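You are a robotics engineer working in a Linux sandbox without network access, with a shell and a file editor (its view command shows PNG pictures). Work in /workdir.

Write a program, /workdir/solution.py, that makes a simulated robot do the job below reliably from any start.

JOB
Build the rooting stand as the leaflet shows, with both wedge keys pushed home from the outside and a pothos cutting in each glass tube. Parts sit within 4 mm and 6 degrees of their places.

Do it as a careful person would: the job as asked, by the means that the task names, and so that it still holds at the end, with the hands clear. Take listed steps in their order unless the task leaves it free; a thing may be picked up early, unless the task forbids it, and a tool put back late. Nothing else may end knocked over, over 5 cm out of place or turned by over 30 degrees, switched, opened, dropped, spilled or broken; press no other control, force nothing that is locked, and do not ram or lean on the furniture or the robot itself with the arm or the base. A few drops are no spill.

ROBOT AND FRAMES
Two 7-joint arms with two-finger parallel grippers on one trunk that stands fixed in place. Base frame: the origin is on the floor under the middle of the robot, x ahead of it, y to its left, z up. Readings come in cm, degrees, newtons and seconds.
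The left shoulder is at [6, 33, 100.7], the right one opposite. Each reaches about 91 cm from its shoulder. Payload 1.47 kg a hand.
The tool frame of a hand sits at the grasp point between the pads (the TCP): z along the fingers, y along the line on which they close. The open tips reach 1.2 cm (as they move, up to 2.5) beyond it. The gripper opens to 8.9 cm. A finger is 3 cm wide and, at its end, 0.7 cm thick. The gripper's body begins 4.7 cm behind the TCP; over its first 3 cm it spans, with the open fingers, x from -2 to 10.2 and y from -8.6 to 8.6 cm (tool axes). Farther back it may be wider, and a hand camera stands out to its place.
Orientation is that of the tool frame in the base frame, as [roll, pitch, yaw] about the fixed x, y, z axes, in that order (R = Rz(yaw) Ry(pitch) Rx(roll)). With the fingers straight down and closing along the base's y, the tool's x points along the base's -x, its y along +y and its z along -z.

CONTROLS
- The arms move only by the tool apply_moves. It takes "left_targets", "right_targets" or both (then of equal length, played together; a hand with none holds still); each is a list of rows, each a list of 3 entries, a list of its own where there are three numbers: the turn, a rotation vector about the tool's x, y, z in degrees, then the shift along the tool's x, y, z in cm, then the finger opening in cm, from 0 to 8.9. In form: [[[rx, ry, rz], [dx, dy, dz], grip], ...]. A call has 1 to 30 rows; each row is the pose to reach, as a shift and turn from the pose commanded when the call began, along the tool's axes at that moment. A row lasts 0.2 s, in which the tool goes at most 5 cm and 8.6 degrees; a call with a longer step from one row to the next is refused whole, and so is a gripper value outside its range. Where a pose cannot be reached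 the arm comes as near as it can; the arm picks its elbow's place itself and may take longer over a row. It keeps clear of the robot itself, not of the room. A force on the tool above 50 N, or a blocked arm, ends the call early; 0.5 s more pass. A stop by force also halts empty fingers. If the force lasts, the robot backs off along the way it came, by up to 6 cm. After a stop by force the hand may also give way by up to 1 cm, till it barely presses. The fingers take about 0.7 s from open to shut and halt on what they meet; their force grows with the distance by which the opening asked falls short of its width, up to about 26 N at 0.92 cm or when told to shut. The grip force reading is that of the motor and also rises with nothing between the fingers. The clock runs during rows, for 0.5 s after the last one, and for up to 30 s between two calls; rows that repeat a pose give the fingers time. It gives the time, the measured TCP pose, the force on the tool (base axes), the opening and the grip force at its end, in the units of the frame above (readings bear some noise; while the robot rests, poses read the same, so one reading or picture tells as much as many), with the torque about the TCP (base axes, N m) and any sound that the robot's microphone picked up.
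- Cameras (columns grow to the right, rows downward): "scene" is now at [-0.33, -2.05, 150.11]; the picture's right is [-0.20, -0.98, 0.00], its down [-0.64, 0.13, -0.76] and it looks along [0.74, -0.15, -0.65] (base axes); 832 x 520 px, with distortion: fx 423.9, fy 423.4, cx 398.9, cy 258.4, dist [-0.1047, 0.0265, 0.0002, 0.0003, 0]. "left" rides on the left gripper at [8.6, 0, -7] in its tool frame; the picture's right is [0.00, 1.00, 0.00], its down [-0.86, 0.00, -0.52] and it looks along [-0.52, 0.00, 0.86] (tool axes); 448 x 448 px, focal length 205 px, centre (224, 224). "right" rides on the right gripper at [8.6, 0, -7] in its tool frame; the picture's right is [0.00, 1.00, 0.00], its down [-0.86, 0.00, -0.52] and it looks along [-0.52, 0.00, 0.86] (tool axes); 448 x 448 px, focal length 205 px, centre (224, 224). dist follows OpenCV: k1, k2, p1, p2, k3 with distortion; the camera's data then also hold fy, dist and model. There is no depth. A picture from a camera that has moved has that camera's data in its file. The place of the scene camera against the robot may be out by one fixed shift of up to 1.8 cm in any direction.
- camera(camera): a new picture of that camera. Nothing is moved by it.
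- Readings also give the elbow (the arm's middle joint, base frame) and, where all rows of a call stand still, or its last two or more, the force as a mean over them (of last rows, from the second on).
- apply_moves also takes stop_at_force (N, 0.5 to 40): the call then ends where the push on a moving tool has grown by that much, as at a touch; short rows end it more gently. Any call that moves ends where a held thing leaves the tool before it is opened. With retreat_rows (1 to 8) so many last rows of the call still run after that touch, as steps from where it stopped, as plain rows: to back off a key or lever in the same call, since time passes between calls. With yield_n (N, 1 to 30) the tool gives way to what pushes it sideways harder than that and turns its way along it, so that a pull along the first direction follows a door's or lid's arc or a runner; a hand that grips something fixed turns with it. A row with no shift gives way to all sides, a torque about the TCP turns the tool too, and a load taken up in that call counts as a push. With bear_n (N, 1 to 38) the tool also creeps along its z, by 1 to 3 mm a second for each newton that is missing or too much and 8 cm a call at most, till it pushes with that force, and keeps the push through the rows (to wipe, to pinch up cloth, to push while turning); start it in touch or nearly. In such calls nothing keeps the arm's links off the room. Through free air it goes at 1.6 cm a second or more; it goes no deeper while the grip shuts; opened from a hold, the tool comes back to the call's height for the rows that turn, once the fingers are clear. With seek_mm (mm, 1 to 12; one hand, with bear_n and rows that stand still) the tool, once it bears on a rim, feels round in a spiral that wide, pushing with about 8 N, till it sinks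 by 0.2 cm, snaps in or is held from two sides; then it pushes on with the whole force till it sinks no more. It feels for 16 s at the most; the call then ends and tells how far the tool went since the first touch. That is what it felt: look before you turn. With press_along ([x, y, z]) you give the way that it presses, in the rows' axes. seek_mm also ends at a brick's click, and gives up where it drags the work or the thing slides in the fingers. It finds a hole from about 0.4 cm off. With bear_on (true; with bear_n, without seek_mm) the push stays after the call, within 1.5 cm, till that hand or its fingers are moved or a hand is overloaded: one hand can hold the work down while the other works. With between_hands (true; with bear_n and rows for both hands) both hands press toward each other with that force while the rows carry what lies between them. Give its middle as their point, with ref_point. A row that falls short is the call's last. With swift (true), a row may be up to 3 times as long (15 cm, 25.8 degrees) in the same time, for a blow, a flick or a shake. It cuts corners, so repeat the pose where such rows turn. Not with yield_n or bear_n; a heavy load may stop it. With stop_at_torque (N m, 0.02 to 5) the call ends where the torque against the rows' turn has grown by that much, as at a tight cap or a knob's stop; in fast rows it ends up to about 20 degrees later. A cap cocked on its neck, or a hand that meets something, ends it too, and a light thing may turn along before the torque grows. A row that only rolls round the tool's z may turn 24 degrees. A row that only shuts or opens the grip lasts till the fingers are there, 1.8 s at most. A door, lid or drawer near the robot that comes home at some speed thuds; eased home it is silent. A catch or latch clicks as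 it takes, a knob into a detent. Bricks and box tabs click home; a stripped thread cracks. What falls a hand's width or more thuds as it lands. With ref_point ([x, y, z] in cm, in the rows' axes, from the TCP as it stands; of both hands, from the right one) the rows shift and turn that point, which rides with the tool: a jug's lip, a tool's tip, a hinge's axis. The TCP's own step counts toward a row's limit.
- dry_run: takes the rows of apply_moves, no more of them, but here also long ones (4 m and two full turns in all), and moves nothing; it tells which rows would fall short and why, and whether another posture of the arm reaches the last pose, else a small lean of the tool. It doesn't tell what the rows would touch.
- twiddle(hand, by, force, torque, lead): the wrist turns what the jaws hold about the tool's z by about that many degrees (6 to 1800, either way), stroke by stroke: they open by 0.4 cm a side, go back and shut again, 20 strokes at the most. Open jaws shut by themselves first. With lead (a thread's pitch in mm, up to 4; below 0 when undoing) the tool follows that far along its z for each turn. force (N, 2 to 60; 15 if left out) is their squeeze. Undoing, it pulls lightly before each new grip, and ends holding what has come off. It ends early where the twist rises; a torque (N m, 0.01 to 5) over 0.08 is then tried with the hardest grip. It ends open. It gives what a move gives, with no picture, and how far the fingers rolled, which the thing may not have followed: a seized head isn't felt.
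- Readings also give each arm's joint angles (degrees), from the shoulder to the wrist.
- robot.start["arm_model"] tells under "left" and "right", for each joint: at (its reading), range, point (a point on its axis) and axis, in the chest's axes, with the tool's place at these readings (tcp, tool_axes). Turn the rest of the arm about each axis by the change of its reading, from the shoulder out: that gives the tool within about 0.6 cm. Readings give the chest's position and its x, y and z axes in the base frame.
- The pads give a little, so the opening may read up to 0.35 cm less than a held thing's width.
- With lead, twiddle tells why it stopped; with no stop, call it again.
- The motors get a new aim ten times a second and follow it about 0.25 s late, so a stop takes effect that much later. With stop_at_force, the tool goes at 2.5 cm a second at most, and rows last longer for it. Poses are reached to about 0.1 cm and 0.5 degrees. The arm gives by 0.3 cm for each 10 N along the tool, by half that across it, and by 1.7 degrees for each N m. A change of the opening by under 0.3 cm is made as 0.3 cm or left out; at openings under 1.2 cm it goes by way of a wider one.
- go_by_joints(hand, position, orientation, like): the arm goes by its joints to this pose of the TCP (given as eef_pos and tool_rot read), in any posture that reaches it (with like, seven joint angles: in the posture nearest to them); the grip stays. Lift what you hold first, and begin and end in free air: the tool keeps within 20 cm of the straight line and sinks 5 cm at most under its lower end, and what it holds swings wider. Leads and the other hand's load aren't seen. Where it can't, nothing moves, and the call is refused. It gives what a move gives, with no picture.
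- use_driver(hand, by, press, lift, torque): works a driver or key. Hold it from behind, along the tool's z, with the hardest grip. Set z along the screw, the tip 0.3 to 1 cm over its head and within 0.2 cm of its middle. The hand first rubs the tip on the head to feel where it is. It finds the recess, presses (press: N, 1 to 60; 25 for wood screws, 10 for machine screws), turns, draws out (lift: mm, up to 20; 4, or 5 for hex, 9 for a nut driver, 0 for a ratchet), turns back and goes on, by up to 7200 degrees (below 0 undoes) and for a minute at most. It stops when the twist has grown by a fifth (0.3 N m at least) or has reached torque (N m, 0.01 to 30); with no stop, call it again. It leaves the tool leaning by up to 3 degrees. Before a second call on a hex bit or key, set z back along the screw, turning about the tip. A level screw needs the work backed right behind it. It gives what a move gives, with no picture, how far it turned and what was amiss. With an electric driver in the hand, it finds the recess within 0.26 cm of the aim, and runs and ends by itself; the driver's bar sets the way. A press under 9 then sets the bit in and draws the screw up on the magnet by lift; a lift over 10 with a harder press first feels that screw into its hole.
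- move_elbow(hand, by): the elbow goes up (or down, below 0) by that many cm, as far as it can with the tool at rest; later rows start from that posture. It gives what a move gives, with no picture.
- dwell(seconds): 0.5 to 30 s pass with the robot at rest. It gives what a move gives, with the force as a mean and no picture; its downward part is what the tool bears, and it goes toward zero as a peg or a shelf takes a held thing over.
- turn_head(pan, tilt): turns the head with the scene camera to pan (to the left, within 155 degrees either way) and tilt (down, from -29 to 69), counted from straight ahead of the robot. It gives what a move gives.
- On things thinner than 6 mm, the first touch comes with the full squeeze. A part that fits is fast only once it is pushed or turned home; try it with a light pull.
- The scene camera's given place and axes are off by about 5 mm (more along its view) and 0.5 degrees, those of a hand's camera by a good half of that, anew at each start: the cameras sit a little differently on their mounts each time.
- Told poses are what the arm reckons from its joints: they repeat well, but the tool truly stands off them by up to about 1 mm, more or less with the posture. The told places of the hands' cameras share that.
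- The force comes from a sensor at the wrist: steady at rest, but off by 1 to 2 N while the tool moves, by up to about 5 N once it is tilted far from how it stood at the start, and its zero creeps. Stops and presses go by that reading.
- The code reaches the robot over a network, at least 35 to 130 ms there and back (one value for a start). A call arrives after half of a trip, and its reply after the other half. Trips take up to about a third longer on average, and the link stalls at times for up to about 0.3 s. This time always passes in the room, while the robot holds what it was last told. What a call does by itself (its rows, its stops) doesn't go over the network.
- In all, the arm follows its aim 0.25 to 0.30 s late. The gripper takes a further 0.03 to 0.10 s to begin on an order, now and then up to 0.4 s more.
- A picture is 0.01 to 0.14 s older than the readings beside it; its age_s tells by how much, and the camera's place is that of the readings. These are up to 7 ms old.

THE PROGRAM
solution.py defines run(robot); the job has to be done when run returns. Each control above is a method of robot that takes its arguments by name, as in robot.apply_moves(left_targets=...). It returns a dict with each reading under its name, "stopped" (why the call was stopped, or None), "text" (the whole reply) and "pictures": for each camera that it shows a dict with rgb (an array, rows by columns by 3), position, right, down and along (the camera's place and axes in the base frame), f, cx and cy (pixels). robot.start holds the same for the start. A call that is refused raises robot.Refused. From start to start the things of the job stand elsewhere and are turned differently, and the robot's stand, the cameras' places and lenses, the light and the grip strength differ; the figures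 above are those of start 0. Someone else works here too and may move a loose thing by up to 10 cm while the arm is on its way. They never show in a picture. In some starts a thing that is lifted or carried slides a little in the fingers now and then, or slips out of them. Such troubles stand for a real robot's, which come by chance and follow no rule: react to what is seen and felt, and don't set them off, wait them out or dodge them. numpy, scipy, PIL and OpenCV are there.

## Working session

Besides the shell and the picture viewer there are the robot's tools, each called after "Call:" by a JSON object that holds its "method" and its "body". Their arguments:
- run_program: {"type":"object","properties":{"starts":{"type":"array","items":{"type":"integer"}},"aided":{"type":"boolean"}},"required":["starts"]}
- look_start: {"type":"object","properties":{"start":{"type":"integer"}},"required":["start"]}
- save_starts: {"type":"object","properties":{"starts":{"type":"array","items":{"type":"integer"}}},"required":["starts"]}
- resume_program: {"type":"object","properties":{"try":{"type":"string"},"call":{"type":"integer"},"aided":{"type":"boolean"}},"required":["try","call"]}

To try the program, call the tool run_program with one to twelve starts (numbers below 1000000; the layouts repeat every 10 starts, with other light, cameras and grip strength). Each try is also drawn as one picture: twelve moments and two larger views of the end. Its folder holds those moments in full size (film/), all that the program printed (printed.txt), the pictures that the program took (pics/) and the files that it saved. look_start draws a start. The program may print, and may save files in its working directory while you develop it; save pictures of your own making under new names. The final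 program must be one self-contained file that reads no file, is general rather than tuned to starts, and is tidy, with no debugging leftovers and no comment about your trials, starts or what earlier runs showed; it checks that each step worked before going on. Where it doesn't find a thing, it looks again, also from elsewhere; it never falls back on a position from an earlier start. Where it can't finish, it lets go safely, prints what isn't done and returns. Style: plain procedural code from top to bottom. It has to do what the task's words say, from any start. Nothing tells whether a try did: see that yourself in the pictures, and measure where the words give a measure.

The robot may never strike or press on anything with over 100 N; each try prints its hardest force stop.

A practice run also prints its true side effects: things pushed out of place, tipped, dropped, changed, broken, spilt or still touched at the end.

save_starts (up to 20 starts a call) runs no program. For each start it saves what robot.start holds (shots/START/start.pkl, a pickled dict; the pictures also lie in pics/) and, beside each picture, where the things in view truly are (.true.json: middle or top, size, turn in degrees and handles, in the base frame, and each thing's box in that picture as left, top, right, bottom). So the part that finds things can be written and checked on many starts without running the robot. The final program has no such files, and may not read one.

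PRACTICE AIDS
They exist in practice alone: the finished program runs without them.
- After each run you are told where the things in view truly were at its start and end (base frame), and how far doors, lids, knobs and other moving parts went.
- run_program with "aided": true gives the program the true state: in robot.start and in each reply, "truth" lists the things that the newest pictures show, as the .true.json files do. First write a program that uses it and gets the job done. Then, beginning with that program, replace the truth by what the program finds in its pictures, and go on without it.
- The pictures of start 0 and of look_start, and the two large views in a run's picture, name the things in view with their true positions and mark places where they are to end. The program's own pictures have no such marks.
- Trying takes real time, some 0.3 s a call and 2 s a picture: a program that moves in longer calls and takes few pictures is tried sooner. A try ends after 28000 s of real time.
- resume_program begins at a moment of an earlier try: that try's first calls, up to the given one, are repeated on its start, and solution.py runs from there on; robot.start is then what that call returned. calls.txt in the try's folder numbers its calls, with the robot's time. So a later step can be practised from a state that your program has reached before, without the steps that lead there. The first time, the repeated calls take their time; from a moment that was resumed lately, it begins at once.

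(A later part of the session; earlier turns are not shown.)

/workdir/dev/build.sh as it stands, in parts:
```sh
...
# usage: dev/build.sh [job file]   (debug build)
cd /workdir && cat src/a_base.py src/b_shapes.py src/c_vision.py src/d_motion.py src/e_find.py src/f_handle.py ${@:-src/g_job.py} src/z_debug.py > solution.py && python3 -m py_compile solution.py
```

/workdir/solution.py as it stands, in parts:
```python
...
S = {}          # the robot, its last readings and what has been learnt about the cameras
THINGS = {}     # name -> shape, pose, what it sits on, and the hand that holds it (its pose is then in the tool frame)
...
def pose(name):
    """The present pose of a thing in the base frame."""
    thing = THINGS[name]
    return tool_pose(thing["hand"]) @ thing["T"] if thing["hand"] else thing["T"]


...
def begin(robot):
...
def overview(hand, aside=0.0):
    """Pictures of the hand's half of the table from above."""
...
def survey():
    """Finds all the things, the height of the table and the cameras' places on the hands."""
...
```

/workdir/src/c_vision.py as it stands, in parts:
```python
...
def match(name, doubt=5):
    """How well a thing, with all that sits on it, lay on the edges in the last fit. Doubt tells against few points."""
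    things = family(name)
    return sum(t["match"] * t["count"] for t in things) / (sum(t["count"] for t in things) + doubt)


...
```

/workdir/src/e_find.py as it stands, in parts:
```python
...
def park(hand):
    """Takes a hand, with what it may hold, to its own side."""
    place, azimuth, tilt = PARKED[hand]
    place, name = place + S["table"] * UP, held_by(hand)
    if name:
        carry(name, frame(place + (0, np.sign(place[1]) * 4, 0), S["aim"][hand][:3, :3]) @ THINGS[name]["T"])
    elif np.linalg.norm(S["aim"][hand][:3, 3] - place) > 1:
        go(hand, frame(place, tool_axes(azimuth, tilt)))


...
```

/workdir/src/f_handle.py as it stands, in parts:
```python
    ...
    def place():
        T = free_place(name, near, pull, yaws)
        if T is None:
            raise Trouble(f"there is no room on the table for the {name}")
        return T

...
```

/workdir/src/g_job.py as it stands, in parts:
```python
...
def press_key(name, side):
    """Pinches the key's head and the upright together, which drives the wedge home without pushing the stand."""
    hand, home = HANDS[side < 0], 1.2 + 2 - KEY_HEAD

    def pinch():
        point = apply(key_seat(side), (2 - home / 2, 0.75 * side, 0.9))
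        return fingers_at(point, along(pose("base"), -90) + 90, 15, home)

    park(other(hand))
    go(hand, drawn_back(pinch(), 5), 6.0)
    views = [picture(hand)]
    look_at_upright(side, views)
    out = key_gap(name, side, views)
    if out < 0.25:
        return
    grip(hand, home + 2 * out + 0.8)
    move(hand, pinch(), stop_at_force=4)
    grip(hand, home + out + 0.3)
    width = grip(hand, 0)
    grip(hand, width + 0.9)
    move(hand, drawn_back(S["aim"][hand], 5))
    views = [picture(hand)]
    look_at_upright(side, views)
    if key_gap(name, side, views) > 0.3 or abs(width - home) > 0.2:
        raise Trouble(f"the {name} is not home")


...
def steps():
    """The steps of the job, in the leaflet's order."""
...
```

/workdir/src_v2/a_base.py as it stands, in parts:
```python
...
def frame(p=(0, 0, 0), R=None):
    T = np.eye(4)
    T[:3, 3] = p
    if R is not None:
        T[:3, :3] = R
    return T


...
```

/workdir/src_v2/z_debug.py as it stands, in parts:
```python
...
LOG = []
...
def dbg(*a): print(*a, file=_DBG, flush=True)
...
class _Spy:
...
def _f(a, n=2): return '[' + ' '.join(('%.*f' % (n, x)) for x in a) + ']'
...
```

View /workdir/view/m.png

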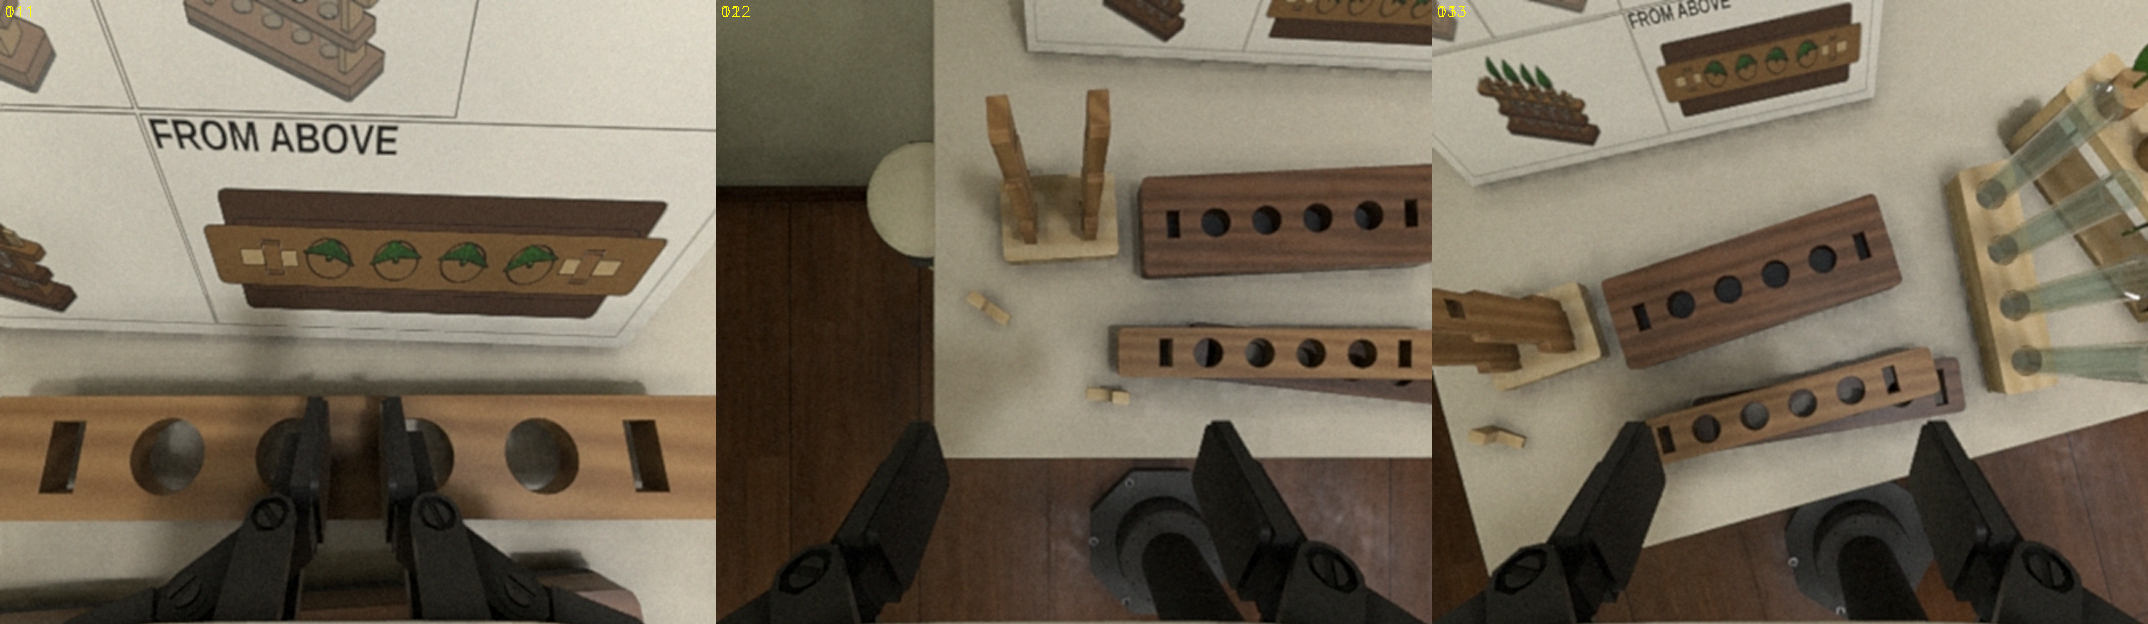

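```bash
cd /workdir && cat dev/events.py | head -40; python3 dev/events.py 0 2>&1 | tail -40
```

```text
# usage: events.py run...   jumps of table things between pictures (from truth), with what was held
import pickle, sys, glob, numpy as np
for run in sys.argv[1:]:
  for d in sorted(glob.glob(f'/workdir/runs/{run}*')):
    try: L=pickle.load(open(d+'/log.pkl','rb'))
    except Exception as e: continue
    seen={}; out=[]; heldever=set()
    for l in L:
        for n,t in (l.get('things') or {}).items():
            if t.get('hand'): heldever.add(n.rstrip(' 1234'))
        for t in l.get('truth') or []:
            n=t['name']; c=np.array(t['centre'])
            multi={'wedge key':2,'stepped upright':2,'glass tube':4,'pothos cutting':4}.get(n,1)
            lst=seen.setdefault(n,[])
            dd=[np.linalg.norm(c-x) for x in lst]
            if dd and min(dd)<0.6: continue
            if len(lst)>=multi and not any(h.split()[-1] in n and h.split()[0] in n for h in heldever):
                out.append((l['name'],n,c.round(1).tolist(),round(min(dd),1)))
            lst.append(c)
    print(d.split('/')[-1],len(L),out[:8])
002_start10 20 []
003_start10 31 [('up_held2', 'stepped upright', [62.9, 9.9, 99.6], np.float64(26.1)), ('up_side', 'glass tube', [54.7, -13.8, 81.4], np.float64(1.1)), ('up_side3', 'glass tube', [53.8, -13.1, 81.5], np.float64(1.1)), ('up_side3', 'glass tube', [59.4, -14.5, 81.5], np.float64(0.6)), ('up_side3', 'glass tube', [64.8, -15.0, 81.5], np.float64(0.6)), ('up_side3', 'glass tube', [70.1, -15.5, 81.5], np.float64(0.6)), ('key_held', 'wedge key', [59.2, 10.0, 97.3], np.float64(25.4))]
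004_start10 14 [('tube_held2', 'glass tube', [61.3, 0.0, 97.1], np.float64(21.9)), ('cut_held2', 'pothos cutting', [61.7, -31.3, 98.4], np.float64(16.0)), ('up_side', 'pothos cutting', [51.5, -30.1, 106.4], np.float64(13.0))]
005_start20 0 []
005_start21 0 []
005_start22 0 []
006_start21 11 []
006_start22 11 []
006_start23 11 []
006_start24 11 []
006_start25 11 []
006_start26 11 []
006_start28 11 []
006_start29 11 []
007_start31 40 [('023', 'slotted block', [72.2, 21.9, 74.9], np.float64(11.3)), ('024', 'slotted block', [72.3, 28.9, 74.9], np.float64(4.4))]
008_start31 5 [('001', 'stepped upright', [72.9, 36.1, 82.8], np.float64(1.0)), ('002', 'stepped upright', [72.8, 34.1, 82.8], np.float64(2.0)), ('002', 'slotted block', [73.1, 31.3, 74.9], np.float64(1.9)), ('003', 'stepped upright', [72.9, 32.1, 82.8], np.float64(2.0)), ('003', 'slotted block', [73.2, 29.3, 74.9], np.float64(2.0)), ('004', 'stepped upright', [72.8, 30.1, 82.8], np.float64(2.0)), ('004', 'slotted block', [73.2, 27.4, 74.9], np.float64(1.9))]
009_start32 36 []
010_start32 41 []
011_start32 74 [('023', 'long rail', [70.3, 4.2, 86.3], np.float64(0.7)), ('024', 'stepped upright', [71.9, 15.3, 82.4], np.float64(0.7)), ('024', 'stepped upright', [68.5, -6.8, 82.4], np.float64(0.7)), ('061', 'stand base', [70.2, 4.2, 75.2], np.float64(0.7)), ('061', 'wide rail', [70.1, 4.2, 80.5], np.float64(0.8))]
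012_start32 87 []
013_start40 94 []
013_start41 34 []
013_start43 99 []
013_start44 33 []
013_start45 108 []
014_start42 25 [('021', 'stand base', [70.3, 3.0, 75.2], np.float64(1.9))]
014_start46 72 [('013', 'stand base', [70.6, 2.6, 75.2], np.float64(4.7)), ('013', 'stepped upright', [71.8, 27.8, 81.7], np.float64(1.4)), ('019', 'stepped upright', [72.1, 32.6, 81.7], np.float64(0.8)), ('019', 'stepped upright', [72.7, 28.7, 81.8], np.float64(1.3)), ('019', 'slotted block', [72.3, 29.8, 74.9], np.float64(0.8)), ('025', 'stepped upright', [73.1, 29.2, 81.9], np.float64(0.6)), ('027', 'stepped upright', [72.6, 33.1, 81.7], np.float64(0.7)), ('027', 'slotted block', [72.8, 30.3, 74.9], np.float64(0.7))]
014_start47 95 []
014_start48 76 [('014', 'long rail', [84.2, 7.6, 74.7], np.float64(5.5)), ('019', 'stepped upright', [73.4, 30.8, 81.7], np.float64(1.4)), ('025', 'stepped upright', [74.0, 35.6, 81.7], np.float64(0.9)), ('025', 'stepped upright', [74.4, 31.7, 81.8], np.float64(1.3)), ('025', 'slotted block', [74.0, 32.8, 74.9], np.float64(0.8)), ('031', 'stepped upright', [74.5, 36.0, 81.7], np.float64(0.6)), ('031', 'stepped upright', [75.0, 32.2, 81.8], np.float64(0.8)), ('031', 'slotted block', [74.5, 33.3, 74.9], np.float64(0.7))]
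014_start49 99 []
014_start51 100 []
014_start54 104 [('027', 'wide rail', [58.3, -2.1, 74.7], np.float64(8.7))]
015_start60 22 [('009', 'stand base', [70.2, 4.6, 75.2], np.float64(1.8)), ('010', 'stand base', [70.4, 3.4, 75.2], np.float64(1.2)), ('015', 'stand base', [72.0, 3.4, 75.2], np.float64(1.6)), ('021', 'stand base', [70.9, 4.1, 75.2], np.float64(0.9))]
016_start60 9 [('001', 'stand base', [73.0, 3.9, 75.5], np.float64(2.5)), ('004', 'stand base', [70.1, 6.4, 75.2], np.float64(2.9)), ('007', 'stand base', [69.9, 3.9, 75.6], np.float64(0.8))]
017_start62 124 []
017_start66 104 [('037', 'wide rail', [58.2, 2.9, 74.6], np.float64(0.6)), ('042', 'wide rail', [58.8, 2.7, 74.6], np.float64(0.6)), ('047', 'wide rail', [60.2, 2.4, 74.6], np.float64(1.4)), ('052', 'wide rail', [60.9, 2.2, 74.6], np.float64(0.7)), ('057', 'wide rail', [61.5, 2.1, 74.6], np.float64(0.6)), ('078', 'wide rail', [62.3, 1.8, 74.6], np.float64(0.9)), ('082', 'wide rail', [62.9, 1.5, 74.6], np.float64(0.7)), ('085', 'stand base', [71.9, 7.3, 75.2], np.float64(0.7))]
017_start68 78 []
017_start69 153 [('009', 'stand base', [69.7, 4.4, 75.2], np.float64(4.4))]
```

```bash
cd /workdir && for r in runs/01[0-7]*; do python3 - $r <<'E'
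import sys,re
r=sys.argv[1]; out=[]; n=0
try: lines=open(r+'/dbg.txt').read().split('\n')
except Exception: sys.exit()
for l in lines:
    m=re.match(r'\s+held ([a-z ]+\d?) \[.*?\] \d+ \[(.*?)\] \[(.*?)\]',l)
    if m:
        n+=1; v=[float(x) for x in m.group(2).split()]; w=[float(x) for x in m.group(3).split()]
        if sum(x*x for x in v)**.5>.3 or max(map(abs,w))>3.5: out.append('%s%s%s'%(m.group(1),v,[round(x) for x in w]))
    if 'left the tool' in l or 'held thing left' in l: out.append('OUT@'+l.split()[0])
print(r[5:],n,' '.join(out)[:330])
E
done
```

```text
010_start32 13 wide rail[0.0, 0.0, -0.54][0, 0, 0]
011_start32 19 key 1[-0.34, 0.02, 0.27][0, 0, 0] tube 1[-0.04, -0.0, -0.67][0, 0, 0] tube 1[0.01, 0.01, -0.36][0, 0, 0] tube 2[-0.02, 0.02, -0.31][0, 0, 0] tube 3[-0.02, 0.02, -0.38][0, 0, 0] tube 4[-0.01, 0.02, -0.37][0, 0, 0]
012_start32 22 key 1[-0.24, -0.02, 0.19][0, 2, 0] OUT@#148
013_start40 32 
013_start41 11 wide rail[-0.01, -0.0, -0.4][0, 0, 0]
013_start43 34 
013_start44 10 
013_start45 32 
014_start42 5 
014_start46 4 
014_start47 32 
014_start48 4 
014_start49 34 
014_start51 33 key 2[0.36, -0.04, -0.11][0, 0, 0] OUT@#165
014_start54 33 upright 2[-0.01, 0.03, -1.74][0, 0, 0]
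015_start60 0 
016_start60 0 
017_start62 34 key 2[-0.39, 0.02, 0.26][0, 1, 0]
017_start66 5 OUT@#39
017_start68 14 
017_start69 20 
```

```bash
cd /workdir && grep -B7 -A6 "^#148 " runs/012_start32/dbg.txt | cut -c1-260; grep -B6 -A4 "^#165 " runs/014_start51/dbg.txt | cut -c1-260; grep "^#39 " runs/017_start66/dbg.txt | cut -c150-600; sed -n 38,42p runs/017_start66/calls.txt | cut -c1-300; cat runs/017_start66/printed.txt | head; ls runs/017_start66
```

```text
   there? tube 3 0.82 0.73 79 1 [ 0.04 -0.1  -0.04] -0.09
#143  419.1 grip r 3.46 -> 3.46 0.1 [0.5 0.2 0.4] 
#144  420.2 move r [63.36 -16.87 90.78] e [0.08 -0.02 0.06] [-0.0 -0.1 0.0] F [0.3 0.1 -0.2] [-0.01 -0.01 0.00] w 3.46  elb 127  
#145  422.0 move r [65.60 -16.34 88.85] e [0.10 -0.03 -0.06] [-0.1 -0.0 0.0] F [0.1 -0.1 0.1] [-0.01 0.02 0.00] w 3.46  elb 125  
#146  422.0 pic right 038
   there? tube 3 0.81 0.83 72 1 [-0.01  0.08  0.03] 0.04
#147  423.1 grip r 1.8 -> 2.66 19.8 [0.0 0.1 0.1] 
#148  424.4 move r [65.57 -16.33 92.21] e [0.03 -0.08 0.00] [-0.0 0.0 -0.0] F [0.1 0.1 0.1] [-0.01 0.04 -0.02] w 1.84 [1 19 9 110 -129 -2 124] elb 126 stopped in row 4 (right hand): the held thing left the tool; the commanded pose is now the measured one 
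#149  425.4 grip r 3.46 -> 3.46 0.0 [0.0 0.1 0.2] 
#150  427.1 move r [60.38 -17.64 96.71] e [-0.07 -0.04 0.04] [0.0 -0.1 -0.0] F [0.2 0.3 0.3] [-0.05 0.04 -0.05] w 3.46  elb 129  
TROUBLE the tube 3 slipped out of the fingers
   option tube 3 right az 13 tilt 50 worth 0.88 cost 0.00
#151  428.3 move r [60.37 -17.50 93.38] e [0.02 0.08 0.01] [0.0 -0.1 0.1] F [0.0 0.3 0.4] [-0.05 0.06 -0.03] w 3.46  elb 128  
#152  428.3 pic right 039
#161  238.5 pic right 039
   there? key 2 0.71 0.74 68 1 [-0.03  0.    0.  ] -1.21
#162  239.7 grip r 0.0 -> 1.2 21.7 [-0.5 -0.2 -0.2] 
#163  241.2 move r [56.04 0.71 79.25] e [-0.04 -0.00 -0.04] [-0.1 0.1 -0.0] F [-0.6 -0.3 -0.7] [0.03 -0.07 0.00] w 1.2  elb 120  
#164  241.2 pic right 040
   held key 2 [0.76 0.64 0.41 0.29 0.28 0.23 0.12 0.19] 60 [0.19 -0.00 -0.21] [0.00 0.00 0.00]
#165  243.3 move r [69.19 -15.52 91.07] e [-13.22 16.20 0.05] [0.0 0.0 1.0] F [-0.6 -0.1 -0.6] [0.00 -0.09 0.00] w 0.0 [32 28 3 88 -2 64 -53] elb 124 stopped in row 7 (right hand): the held thing left the tool; the commanded pose is now the measured one 
#166  244.6 grip r 2.6 -> 2.6 0.1 [-0.6 -0.1 -0.2] 
#167  246.2 move r [55.98 0.69 98.12] e [-0.00 0.01 0.00] [0.1 -0.1 0.0] F [-0.5 -0.1 -0.4] [0.01 -0.08 0.01] w 2.6  elb 124  
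TROUBLE the key 2 slipped out of the fingers
#168  248.5 travel r [47.00 -36.00 102.93] e [-0.01 -0.04 0.02] [0.3 0.1 -0.1] F [-0.5 -0.1 -0.3] [0.01 -0.05 0.02] w 2.6 [-1 -35 -4 150 0 34 -5] elb 127  
18 stopped in row 15 (left hand): the held thing left the tool; the commanded pose is now the measured one 
38 57.8 s camera
39 61.5 s apply_moves
40 62.6 s apply_moves
41 64.2 s apply_moves
42 65.8 s apply_moves
Try 1: the long rail slipped out of the fingers
Try 1: the fingers could not be brought to the wide rail
Try 2: the fingers could not be brought to the wide rail
Try 3: the fingers could not be brought to the wide rail
Try 4: the fingers could not be brought to the wide rail
Try 5: the fingers could not be brought to the wide rail
Try 6: the fingers could not be brought to the wide rail
Stopped: the wide rail is not in its place. Not done: wide rail, long rail, key 2, key 1, tube 1, tube 2, tube 3, tube 4, cutting 1, cutting 2, cutting 3, cutting 4.
calls.txt
dbg.txt
film
film.png
log.pkl
pics
printed.txt
solution.py
```

```bash
cd /workdir && python3 - <<'E'
p='src/e_find.py'; s=open(p).read()
s=s.replace("frame(place + (0, np.sign(place[1]) * 4, 0), S","frame(place + (12, np.sign(place[1]) * 4, 0), S")
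open(p,'w').write(s)
p='src/g_job.py'; s=open(p).read()
s=s.replace("or abs(width - home) > 0.2:","or abs(width - home) > 0.3:")
open(p,'w').write(s)
E
cp -r src src_v3; dev/build.sh
```

```text
(no output)
```

Call:
{"method": "run_program", "body": {"starts": [70,72,73,75,76,77,78,79], "aided": true}}

```text
start 70: the program ran to its end; ended at 616 s after 385 calls; force stops 0; side effects: none; picture: runs/018_start70/film.png
truly, at the start (base frame, cm): stand base middle [70.0, 6.4, 75.2], turned -91.0 degrees; stepped upright middle [71.5, 32.1, 81.7], turned -85.0 degrees; wedge key middle [60.5, 22.4, 75.2], turned -118.0 degrees; stepped upright middle [72.0, 26.5, 81.7], turned -85.0 degrees; wedge key middle [56.8, 34.0, 75.2], turned 88.0 degrees; wide rail middle [56.8, 4.7, 74.7], turned -92.0 degrees; long rail middle [79.6, 1.4, 74.7], turned -92.0 degrees; glass tube middle [53.9, -14.6, 81.3], turned -95.0 degrees; pothos cutting middle [61.7, -31.2, 82.4], turned -22.0 degrees; glass tube middle [59.3, -15.1, 81.3], turned -95.0 degrees; pothos cutting middle [67.1, -31.3, 82.4], turned 18.0 degrees; glass tube middle [64.7, -15.6, 81.3], turned -95.0 degrees; pothos cutting middle [72.5, -31.5, 82.4], turned -7.0 degrees; glass tube middle [70.1, -16.1, 81.3], turned -95.0 degrees; pothos cutting middle [77.9, -31.7, 82.4], turned 8.0 degrees; brown box right front ear middle [54.9, -61.3, 74.1], turned to -0.0 degrees (shut 90.0, open 0.0)
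truly, at the end (base frame, cm): stand base middle [70.0, 6.4, 75.2], turned -91.0 degrees; stepped upright middle [70.2, 17.6, 82.3], turned -91.0 degrees; wedge key middle [69.8, -5.0, 88.1], turned -91.0 degrees; stepped upright middle [69.8, -4.8, 82.3], turned -91.0 degrees; wedge key middle [70.2, 17.8, 88.1], turned 89.0 degrees; wide rail middle [70.0, 6.4, 80.5], turned -91.0 degrees; long rail middle [70.0, 6.4, 86.2], turned -91.0 degrees; glass tube middle [70.1, 13.6, 81.5], turned -91.0 degrees; pothos cutting middle [70.1, 13.7, 89.3], turned -22.0 degrees; glass tube middle [70.0, 8.8, 81.5], turned -91.0 degrees; pothos cutting middle [70.0, 8.9, 89.3], turned 18.0 degrees; glass tube middle [69.9, 4.1, 81.5], turned -91.0 degrees; pothos cutting middle [69.9, 4.1, 89.3], turned -7.0 degrees; glass tube middle [69.8, -0.8, 81.5], turned -92.0 degrees; pothos cutting middle [69.8, -0.8, 89.3], turned 9.0 degrees; cutting holder middle [69.8, -31.4, 77.7], turned -92.0 degrees
truly, parts that move: brown box right front ear turns from 90 (shut) to 0 (open) degrees: -0 at the start, -0 to -0 on the way, -0 at the end
The rooting stand is built.

start 72: the program ran to its end; ended at 620 s after 385 calls; force stops 0; side effects: none; picture: runs/018_start72/film.png
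truly, at the start (base frame, cm): stand base middle [70.3, 4.9, 75.2], turned -99.0 degrees; stepped upright middle [71.3, 33.9, 81.7], turned -91.0 degrees; wedge key middle [56.8, 27.0, 75.2], turned -78.0 degrees; stepped upright middle [71.2, 28.3, 81.7], turned -91.0 degrees; wedge key middle [64.6, 35.8, 75.2], turned 91.0 degrees; wide rail middle [55.0, 8.4, 74.7], turned -90.0 degrees; long rail middle [81.0, 4.0, 74.7], turned -90.0 degrees; glass tube middle [55.8, -18.5, 81.3], turned -77.0 degrees; pothos cutting middle [58.7, -26.3, 82.4], turned -27.0 degrees; glass tube middle [61.1, -17.3, 81.3], turned -77.0 degrees; pothos cutting middle [64.0, -27.0, 82.4], turned 13.0 degrees; glass tube middle [66.3, -16.0, 81.3], turned -77.0 degrees; pothos cutting middle [69.4, -27.7, 82.4], turned -12.0 degrees; glass tube middle [71.6, -14.7, 81.3], turned -77.0 degrees; pothos cutting middle [74.7, -28.4, 82.4], turned 3.0 degrees; slotted block middle [71.2, 31.1, 74.9], turned -91.0 degrees
truly, at the end (base frame, cm): stand base middle [70.3, 4.9, 75.2], turned -99.0 degrees; stepped upright middle [72.0, 16.0, 82.3], turned -99.0 degrees; wedge key middle [68.6, -6.4, 88.1], turned -99.0 degrees; stepped upright middle [68.6, -6.2, 82.3], turned -99.0 degrees; wedge key middle [72.0, 16.2, 88.1], turned 81.0 degrees; wide rail middle [70.3, 4.9, 80.5], turned -99.0 degrees; long rail middle [70.4, 4.9, 86.2], turned -99.0 degrees; glass tube middle [71.4, 12.0, 81.5], turned -99.0 degrees; pothos cutting middle [71.4, 12.1, 89.3], turned -29.0 degrees; glass tube middle [70.7, 7.3, 81.5], turned -99.0 degrees; pothos cutting middle [70.8, 7.4, 89.3], turned 11.0 degrees; glass tube middle [70.0, 2.6, 81.5], turned -98.0 degrees; pothos cutting middle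 [70.0, 2.7, 89.3], turned -18.0 degrees; glass tube middle [69.2, -2.2, 81.6], turned -99.0 degrees; pothos cutting middle [69.3, -2.1, 89.3], turned 1.0 degrees; cutting holder middle [66.7, -27.3, 77.7], turned -97.0 degrees
The rooting stand is built.

start 73: the program ran to its end; ended at 640 s after 403 calls; force stops 0; side effects: none; picture: runs/018_start73/film.png
truly, at the start (base frame, cm): stand base middle [69.8, 4.5, 75.2], turned -93.0 degrees; stepped upright middle [70.3, 34.7, 81.7], turned -70.0 degrees; wedge key middle [59.3, 23.7, 75.2], turned -83.0 degrees; stepped upright middle [72.2, 29.4, 81.7], turned -70.0 degrees; wedge key middle [62.2, 36.2, 75.2], turned 118.0 degrees; wide rail middle [55.2, 6.1, 74.7], turned -100.0 degrees; long rail middle [81.3, 5.7, 74.7], turned -88.0 degrees; glass tube middle [52.6, -16.8, 81.3], turned -89.0 degrees; pothos cutting middle [60.2, -30.1, 82.4], turned -24.0 degrees; glass tube middle [58.0, -16.7, 81.3], turned -89.0 degrees; pothos cutting middle [65.6, -30.4, 82.4], turned 16.0 degrees; glass tube middle [63.4, -16.6, 81.3], turned -89.0 degrees; pothos cutting middle [71.0, -30.8, 82.4], turned -9.0 degrees; glass tube middle [68.8, -16.5, 81.3], turned -89.0 degrees; pothos cutting middle [76.4, -31.2, 82.4], turned 6.0 degrees; tube holder middle [60.7, -16.6, 75.5], turned -89.0 degrees
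truly, at the end (base frame, cm): stand base middle [69.8, 4.5, 75.2], turned -93.0 degrees; stepped upright middle [70.5, 15.7, 82.3], turned -94.0 degrees; wedge key middle [69.1, -6.9, 88.1], turned -94.0 degrees; stepped upright middle [69.1, -6.7, 82.3], turned -94.0 degrees; wedge key middle [70.6, 16.0, 88.1], turned 86.0 degrees; wide rail middle [69.9, 4.5, 80.5], turned -94.0 degrees; long rail middle [69.9, 4.5, 86.2], turned -94.0 degrees; glass tube middle [70.3, 11.7, 81.5], turned -93.0 degrees; pothos cutting middle [70.3, 11.8, 89.3], turned -24.0 degrees; glass tube middle [70.0, 6.9, 81.5], turned -94.0 degrees; pothos cutting middle [70.0, 6.9, 89.3], turned 15.0 degrees; glass tube middle [69.6, 2.2, 81.5], turned -94.0 degrees; pothos cutting middle [69.6, 2.2, 89.3], turned -14.0 degrees; glass tube middle [69.3, -2.7, 81.5], turned -94.0 degrees; pothos cutting middle [69.4, -2.7, 89.3], turned 6.0 degrees; cutting holder middle [68.3, -30.6, 77.7], turned -94.0 degrees
The rooting stand is built.

start 75: the program ran to its end; ended at 660 s after 413 calls; force stops 0; side effects: none; picture: runs/018_start75/film.png
truly, at the start (base frame, cm): stand base middle [70.2, 5.9, 75.2], turned -89.0 degrees; stepped upright middle [69.1, 32.1, 81.7], turned -81.0 degrees; wedge key middle [56.2, 26.8, 75.2], turned -108.0 degrees; stepped upright middle [69.9, 26.6, 81.7], turned -81.0 degrees; wedge key middle [60.4, 23.6, 75.2], turned 87.0 degrees; wide rail middle [56.8, 5.7, 74.7], turned -93.0 degrees; long rail middle [81.2, 8.2, 74.7], turned -95.0 degrees; glass tube middle [56.1, -14.2, 81.3], turned -104.0 degrees; pothos cutting middle [64.1, -29.3, 82.4], turned -34.0 degrees; glass tube middle [61.3, -15.6, 81.3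], turned -104.0 degrees; pothos cutting middle [69.3, -30.6, 82.4], turned 6.0 degrees; glass tube middle [66.5, -16.9, 81.3], turned -104.0 degrees; pothos cutting middle [74.6, -31.9, 82.4], turned -19.0 degrees; glass tube middle [71.8, -18.3, 81.3], turned -104.0 degrees; pothos cutting middle [79.8, -33.2, 82.4], turned -4.0 degrees; tube holder middle [63.9, -16.2, 75.5], turned -104.0 degrees
truly, at the end (base frame, cm): stand base middle [70.2, 5.9, 75.2], turned -89.0 degrees; stepped upright middle [70.1, 17.1, 82.3], turned -90.0 degrees; wedge key middle [70.3, -5.8, 88.1], turned -90.0 degrees; stepped upright middle [70.3, -5.3, 82.3], turned -90.0 degrees; wedge key middle [70.1, 17.3, 88.1], turned 90.0 degrees; wide rail middle [70.1, 5.8, 80.6], turned -90.0 degrees; long rail middle [70.2, 5.9, 86.2], turned -89.0 degrees; glass tube middle [70.1, 13.1, 81.5], turned -88.0 degrees; pothos cutting middle [70.1, 13.1, 89.3], turned -20.0 degrees; glass tube middle [70.2, 8.2, 81.5], turned -90.0 degrees; pothos cutting middle [70.1, 8.3, 89.3], turned 19.0 degrees; glass tube middle [70.1, 3.5, 81.5], turned -89.0 degrees; pothos cutting middle [70.1, 3.6, 89.3], turned -6.0 degrees; glass tube middle [70.1, -1.3, 81.5], turned -82.0 degrees; pothos cutting middle [70.2, -1.3, 89.3], turned 11.0 degrees; cutting holder middle [72.0, -31.2, 77.7], turned -104.0 degrees
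The rooting stand is built.

start 76: the program ran to its end; ended at 626 s after 385 calls; force stops 0; side effects: none; picture: runs/018_start76/film.png
truly, at the start (base frame, cm): stand base middle [71.2, 7.3, 75.2], turned -87.0 degrees; stepped upright middle [71.6, 32.0, 81.7], turned -86.0 degrees; wedge key middle [54.5, 24.6, 75.2], turned -95.0 degrees; stepped upright middle [71.9, 26.4, 81.7], turned -86.0 degrees; wedge key middle [63.0, 36.0, 75.2], turned 55.0 degrees; wide rail middle [57.6, 3.1, 74.7], turned -96.0 degrees; long rail middle [81.8, 4.3, 74.7], turned -91.0 degrees; glass tube middle [57.0, -16.0, 81.3], turned -93.0 degrees; pothos cutting middle [61.3, -31.4, 82.4], turned 2.0 degrees; glass tube middle [62.3, -16.3, 81.3], turned -93.0 degrees; pothos cutting middle [66.3, -29.4, 82.4], turned 42.0 degrees; glass tube middle [67.7, -16.6, 81.3], turned -93.0 degrees; pothos cutting middle [71.3, -27.3, 82.4], turned 17.0 degrees; glass tube middle [73.1, -16.9, 81.3], turned -93.0 degrees; pothos cutting middle [76.3, -25.3, 82.4], turned 32.0 degrees; brown box right front ear middle [54.9, -61.3, 74.1], turned to -0.0 degrees (shut 90.0, open 0.0)
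truly, at the end (base frame, cm): stand base middle [71.2, 7.3, 75.2], turned -87.0 degrees; stepped upright middle [70.7, 18.5, 82.3], turned -88.0 degrees; wedge key middle [71.8, -4.3, 88.1], turned -87.0 degrees; stepped upright middle [71.8, -3.9, 82.3], turned -87.0 degrees; wedge key middle [70.7, 18.7, 88.1], turned 92.0 degrees; wide rail middle [71.3, 7.3, 80.5], turned -87.0 degrees; long rail middle [71.3, 7.3, 86.2], turned -87.0 degrees; glass tube middle [70.9, 14.5, 81.5], turned -87.0 degrees; pothos cutting middle [70.9, 14.6, 89.3], turned -18.0 degrees; glass tube middle [71.2, 9.7, 81.5], turned -88.0 degrees; pothos cutting middle [71.1, 9.8, 89.3], turned 22.0 degrees; glass tube middle [71.3, 5.0, 81.5], turned -87.0 degrees; pothos cutting middle [71.3, 5.0, 89.3], turned -2.0 degrees; glass tube middle [71.6, 0.1, 81.5], turned -92.0 degrees; pothos cutting middle [71.5, 0.2, 89.3], turned 13.0 degrees; cutting holder middle [68.8, -28.3, 77.7], turned -68.0 degrees
truly, parts that move: brown box right front ear turns from 90 (shut) to 0 (open) degrees: -0 at the start, -0 to -0 on the way, -0 at the end
The rooting stand is built.

start 77: the program ran to its end; ended at 659 s after 412 calls; force stops 0; side effects: none; picture: runs/018_start77/film.png
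truly, at the start (base frame, cm): stand base middle [70.6, 7.7, 75.2], turned -92.0 degrees; stepped upright middle [71.5, 33.3, 81.7], turned -84.0 degrees; wedge key middle [62.4, 20.9, 75.2], turned -92.0 degrees; stepped upright middle [72.1, 27.7, 81.7], turned -84.0 degrees; wedge key middle [59.0, 31.7, 75.2], turned 68.0 degrees; wide rail middle [58.8, 3.6, 74.7], turned -87.0 degrees; long rail middle [81.0, 4.0, 74.7], turned -90.0 degrees; glass tube middle [58.7, -17.5, 81.3], turned -93.0 degrees; pothos cutting middle [58.8, -29.4, 82.4], turned -18.0 degrees; glass tube middle [64.1, -17.8, 81.3], turned -93.0 degrees; pothos cutting middle [64.2, -29.1, 82.4], turned 22.0 degrees; glass tube middle [69.5, -18.1, 81.3], turned -93.0 degrees; pothos cutting middle [69.6, -28.9, 82.4], turned -3.0 degrees; glass tube middle [74.9, -18.4, 81.3], turned -93.0 degrees; pothos cutting middle [75.0, -28.7, 82.4], turned 12.0 degrees; brown box right front ear middle [54.9, -61.3, 74.1], turned to -0.0 degrees (shut 90.0, open 0.0)
truly, at the end (base frame, cm): stand base middle [70.6, 7.7, 75.2], turned -92.0 degrees; stepped upright middle [71.1, 18.9, 82.3], turned -92.0 degrees; wedge key middle [70.1, -3.7, 88.1], turned -92.0 degrees; stepped upright middle [70.2, -3.5, 82.3], turned -93.0 degrees; wedge key middle [71.1, 19.1, 88.1], turned 88.0 degrees; wide rail middle [70.6, 7.7, 80.5], turned -92.0 degrees; long rail middle [70.6, 7.7, 86.2], turned -93.0 degrees; glass tube middle [70.9, 15.0, 81.5], turned -91.0 degrees; pothos cutting middle [70.9, 15.0, 89.3], turned -22.0 degrees; glass tube middle [70.8, 10.1, 81.5], turned -92.0 degrees; pothos cutting middle [70.7, 10.2, 89.3], turned 14.0 degrees; glass tube middle [70.5, 5.3, 81.5],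 turned -93.0 degrees; pothos cutting middle [70.5, 5.4, 89.3], turned -8.0 degrees; glass tube middle [70.3, 0.6, 81.5], turned -100.0 degrees; pothos cutting middle [70.3, 0.6, 89.3], turned 7.0 degrees; cutting holder middle [66.9, -29.0, 77.7], turned -88.0 degrees
truly, parts that move: brown box right front ear turns from 90 (shut) to 0 (open) degrees: -0 at the start, -0 to -0 on the way, -0 at the end
Try 1: the long rail slipped out of the fingers
The rooting stand is built.

start 78: the program ran to its end; ended at 592 s after 385 calls; force stops 0; side effects: none; picture: runs/018_start78/film.png
truly, at the start (base frame, cm): stand base middle [69.2, 2.0, 75.2], turned -88.0 degrees; wedge key middle [68.5, 22.1, 75.2], turned -73.0 degrees; stepped upright middle [73.5, 29.4, 81.7], turned -88.0 degrees; wedge key middle [61.1, 19.7, 75.2], turned 87.0 degrees; wide rail middle [58.2, 1.6, 74.7], turned -85.0 degrees; long rail middle [80.7, 3.3, 74.7], turned -89.0 degrees; glass tube middle [55.8, -18.9, 81.3], turned -91.0 degrees; pothos cutting middle [64.7, -28.1, 82.4], turned -23.0 degrees; glass tube middle [61.2, -19.0, 81.3], turned -91.0 degrees; pothos cutting middle [70.1, -28.4, 82.4], turned 17.0 degrees; glass tube middle [66.6, -19.0, 81.3], turned -91.0 degrees; pothos cutting middle [75.5, -28.6, 82.4], turned -8.0 degrees; glass tube middle [72.0, -19.1, 81.3], turned -91.0 degrees; pothos cutting middle [80.8, -28.9, 82.4], turned 7.0 degrees; brown box right front ear middle [54.9, -61.3, 74.1], turned to -0.0 degrees (shut 90.0, open 0.0); brown box right side middle [54.9, -70.8, 74.1], turned to 0.0 degrees (shut 90.0, open 0.0)
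truly, at the end (base frame, cm): stand base middle [69.2, 2.0, 75.2], turned -88.0 degrees; stepped upright middle [68.7, 13.2, 82.3], turned -87.0 degrees; wedge key middle [69.6, -9.5, 88.1], turned -88.0 degrees; stepped upright middle [69.7, -9.3, 82.3], turned -88.0 degrees; wedge key middle [68.7, 13.4, 88.1], turned 93.0 degrees; wide rail middle [69.2, 1.9, 80.5], turned -88.0 degrees; long rail middle [69.2, 1.9, 86.2], turned -88.0 degrees; glass tube middle [68.9, 9.1, 81.5], turned -88.0 degrees; pothos cutting middle [68.9, 9.2, 89.3], turned -20.0 degrees; glass tube middle [69.1, 4.3, 81.5], turned -88.0 degrees; pothos cutting middle [69.1, 4.4, 89.3], turned 22.0 degrees; glass tube middle [69.3, -0.4, 81.5], turned -87.0 degrees; pothos cutting middle [69.3, -0.3, 89.3], turned -3.0 degrees; glass tube middle [69.5, -5.3, 81.5], turned -87.0 degrees; pothos cutting middle [69.5, -5.2, 89.3], turned 13.0 degrees; tube holder middle [63.9, -19.0, 75.5], turned -91.0 degrees
truly, parts that move: brown box right front ear turns from 90 (shut) to 0 (open) degrees: -0 at the start, -0 to -0 on the way, -0 at the end; brown box right side turns from 90 (shut) to 0 (open) degrees: 0 at the start, 0 to 0 on the way, 0 at the end
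The rooting stand is built.

start 79: the program ran to its end; ended at 608 s after 384 calls; force stops 0; side effects: none; picture: runs/018_start79/film.png
truly, at the start (base frame, cm): stand base middle [71.8, 8.3, 75.2], turned -89.0 degrees; stepped upright middle [78.7, 33.4, 81.7], turned -120.0 degrees; wedge key middle [56.2, 26.1, 75.2], turned -123.0 degrees; stepped upright middle [75.8, 28.6, 81.7], turned -120.0 degrees; wedge key middle [51.9, 19.0, 75.2], turned 78.0 degrees; wide rail middle [60.0, 4.2, 74.7], turned -83.0 degrees; long rail middle [81.7, -1.8, 74.7], turned -90.0 degrees; glass tube middle [57.4, -14.1, 81.3], turned -89.0 degrees; pothos cutting middle [58.5, -28.6, 82.4], turned -11.0 degrees; glass tube middle [62.8, -14.0, 81.3], turned -89.0 degrees; pothos cutting middle [63.8, -27.7, 82.4], turned 29.0 degrees; glass tube middle [68.2, -13.9, 81.3], turned -89.0 degrees; pothos cutting middle [69.1, -26.9, 82.4], turned 4.0 degrees; glass tube middle [73.6, -13.8, 81.3], turned -89.0 degrees; pothos cutting middle [74.5, -26.0, 82.4], turned 19.0 degrees; brown box right front ear middle [54.9, -61.3, 74.1], turned to -0.0 degrees (shut 90.0, open 0.0)
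truly, at the end (base frame, cm): stand base middle [71.8, 8.3, 75.2], turned -89.0 degrees; stepped upright middle [71.7, 19.4, 82.3], turned -89.0 degrees; wedge key middle [72.0, -3.2, 88.1], turned -89.0 degrees; stepped upright middle [72.0, -3.0, 82.3], turned -89.0 degrees; wedge key middle [71.7, 19.7, 88.1], turned 91.0 degrees; wide rail middle [71.9, 8.2, 80.5], turned -89.0 degrees; long rail middle [71.9, 8.2, 86.2], turned -89.0 degrees; glass tube middle [71.7, 15.5, 81.5], turned -88.0 degrees; pothos cutting middle [71.7, 15.6, 89.3], turned -19.0 degrees; glass tube middle [71.8, 10.7, 81.5], turned -89.0 degrees; pothos cutting middle [71.8, 10.7, 89.3], turned 21.0 degrees; glass tube middle [71.9, 5.8, 81.5], turned -89.0 degrees; pothos cutting middle [71.9, 5.8, 89.3], turned -7.0 degrees; glass tube middle [72.0, 1.1, 81.5], turned -90.0 degrees; pothos cutting middle [71.9, 1.1, 89.3], turned 11.0 degrees; cutting holder middle [66.5, -27.3, 77.7], turned -81.0 degrees
truly, parts that move: brown box right front ear turns from 90 (shut) to 0 (open) degrees: -0 at the start, -0 to -0 on the way, -0 at the end
The rooting stand is built.
```

```bash
cd /workdir; for s in 70 72 73 75 76 77 78 79; do echo "== $s"; grep -E "gap key|touch|end key|grip . 0 -> 2\.[6-9]|MISSING|LOOKED|TROUBLE|tap .* \((-?[12], -?[012]|0, -?[12])\)" runs/018_start$s/dbg.txt | sed -E 's/gap key (.) \[.*\] [0-9]+ \[([-0-9.]+) .*/gap\1 \2/; s/#[0-9]+ +[0-9.]+ grip (.) 0 -> ([0-9.]+) .*/pinch\1 \2/; s/touch key (.) \[.* ([-0-9.]+)\]/touch\1 \2/; s/end key (.) ([-0-9.]+) \[([-0-9.]+) .*/end\1 (\2) \3/' | tr -s ' ' | tr '\n' ';' | cut -c1-420; echo; done; grep -B3 -A3 "left the tool" runs/018_start77/dbg.txt | cut -c1-130
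```

```text
== 70
 touch2 0.13; end2 (0) 1.12; gap2 1.33;pinchr 2.77; gap2 -0.01; touch1 -0.07; end1 (0) 1.03; gap1 0.87;pinchl 2.77; gap1 0.01; gap1 -0.00; gap2 0.07;

== 72
 touch2 0.51; end2 (0) 1.02; gap2 1.07;pinchr 2.8; gap2 0.03; touch1 -0.11; end1 (0) 1.18; gap1 1.12;pinchl 2.76; gap1 0.01; gap1 0.00; gap2 0.08;

== 73
 tap upright 1 1.5 (-1, 0) [-0.08 0.05 0.93] [0.01 -0.01 -0.02]; touch2 0.16; end2 (0) 1.06; gap2 1.12;pinchr 2.76; gap2 0.09; touch1 0.12; end1 (0) 1.12; gap1 1.19;pinchl 2.76; gap1 0.03; tap tube 3 5.87 (-1, 0) [-0.15 0.05 5.34] [0.26 0.11 -0.04]; gap1 0.03; gap2 0.01;

== 75
 tap upright 1 1.5 (-1, 0) [-0.05 -0.02 0.95] [-0.16 -0.11 -0.09]; LOOKED FOR wide rail False [0.87, 0.64, 0.41, 0.38, 0.38, 0.35, 0.15] [60.24 3.06 73.99]; touch1 -0.13; end1 (0) 1.06; gap1 0.93;pinchr 2.76; gap1 0.00; touch2 0.24; end2 (0) 1.13; gap2 2.08;pinchl 2.76; gap2 -0.01; tap tube 3 5.87 (-1, 0) [-0.15 0.02 5.33] [0.11 0.18 -0.27]; gap2 0.03; gap1 0.22;

== 76
 touch2 -0.14; end2 (0) 1.15; gap2 1.24;pinchr 2.77; gap2 -0.01; touch1 -0.17; end1 (0) 1.10; gap1 0.98;pinchl 2.77; gap1 -0.00; gap1 0.04; gap2 0.16;

== 77
 tap upright 1 1.5 (-1, 0) [-0.05 0.03 0.99] [-0.04 0.30 -0.39];TROUBLE the long rail slipped out of the fingers; LOOKED FOR long rail False [0.93, 0.72, 0.52, 0.5, 0.49, 0.47, 0.17] [57.49 8.82 74.10]; touch2 -0.40; end2 (0) 1.10; gap2 0.74;pinchr 2.81; gap2 0.04; touch1 -0.10; end1 (0) 1.17; gap1 1.06;pinchl 2.76; gap1 -0.00; gap1 0.01; gap2 0.08;

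== 78
 touch2 -0.15; end2 (0) 1.13; gap2 0.96;pinchr 2.77; gap2 -0.02; touch1 0.10; end1 (0) 1.11; gap1 1.18;pinchl 2.77; gap1 0.03; gap1 -0.00; gap2 0.03;

== 79
 touch2 0.01; end2 (0) 1.06; gap2 1.12;pinchr 2.75; gap2 0.04; touch1 0.05; end1 (0) 1.11; gap1 1.06;pinchl 2.75; gap1 0.02; gap1 0.01; gap2 0.04;

#119  175.4 pic left 035
   held long rail [0.96 0.90 0.88 0.28 0.26 0.28 0.20 0.24] 196 [0.00 0.05 -0.19] [0.02 -0.12 0.02]
   across left [-0.00 0.00 -0.00]
#120  178.6 move l [62.98 7.69 94.12] e [-3.40 0.57 -0.06] [0.2 0.2 0.7] F [2.0 0.1 -2.3] [0.01 -0.05 0.01] w 0.0 [12 9 13 124 -75
#121  179.8 grip l 3.4 -> 3.4 0.0 [2.1 -0.1 -2.1] 
#122  181.4 move l [54.65 8.39 99.03] e [-0.02 0.07 -0.09] [-0.0 -0.1 -0.0] F [1.8 0.0 -2.4] [0.02 -0.07 0.01] w 3.4  elb 130  
TROUBLE the long rail slipped out of the fingers
```

```bash
cd /workdir && sed -i 's/    if out < 0.25:/    if out < 0.12:/' src/g_job.py && cat >> src/z_debug.py <<'E'
# forced drops, for practising the recovery: DROPS = {name: how many times}
DROPS = {}; _ARM = {}
_carry = carry
def carry(name, goal, *a, **k):
    if DROPS.get(name, 0) > 0 and np.linalg.norm(goal[:3, 3] - pose(name)[:3, 3]) > 6:
        DROPS[name] -= 1; _ARM['name'] = name
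    try: return _carry(name, goal, *a, **k)
    finally: _ARM.clear()
def _rng():
    if 'rng' not in globals(): globals()['rng'] = np.random.default_rng(int(1e3 * abs(np.sum(S['robot'].start['pictures']['left']['rgb'][::7, ::7]))) % 2**31)
    return rng
def _apply_moves(self, **kw):
    key = [k for k in kw if k.endswith('_targets')][0]; rows = kw[key]
    def call(**kw):
        self.n += 1; self.reply = self._r.apply_moves(**kw); return self.reply
    if not _ARM or len(rows) < 4: return call(**kw)
    name = _ARM.pop('name'); w = THINGS[name]['way']['width']; k = int(_rng().integers(0, len(rows) - 2))
    dbg('FORCED DROP', name, k, len(rows))
    call(**{key: [r if i < k else [r[0], r[1], w + 0.5] for i, r in enumerate(rows[:k + 4])]})
    return dict(call(**{key: [[[0, 0, 0], [0, 0, 0], rows[0][2]]]}), stopped='the held thing left the tool')
_Spy.apply_moves = _apply_moves
E
cat > dev/dropdata.py <<'E'
def _run(robot):
    begin(robot); survey(); todo = steps()
    variant = int(round(pose('base')[1, 3] * 10)) % 1
    DROPS.update({n: 1 for n in VARIANT})
    for step in todo:
        if step[1] not in THINGS: continue
        if step[0] is press_key and 'key 1' in VARIANT: continue
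        try: step[0](*step[1:])
        except Trouble as t:
            dbg('TROUBLE', t)
            if 'slipped' in str(t):
                hand = THINGS[step[1]]['way']['hand']
                dbg('DATA', step[1], len(LOG) - 0, _f(S['dropped'][:3, 3]))
                overview(hand); del THINGS[step[1]]
                if 'rail' in step[1] and step[0] is fit_rail or (step[1].startswith('upright') and not any(n.startswith('upright') for n in THINGS)): break
_let_go = let_go
def let_go(name, on=None):
    S['dropped'] = pose(name); return _let_go(name, on)
E
echo "VARIANT=['key 1','key 2','tube 1','tube 3','cutting 1','cutting 2','cutting 4']" > dev/v.py; dev/build.sh; cat dev/dropdata.py dev/v.py >> solution.py; python3 -c "import ast;ast.parse(open('/workdir/solution.py').read())"
```

```text
(no output)
```

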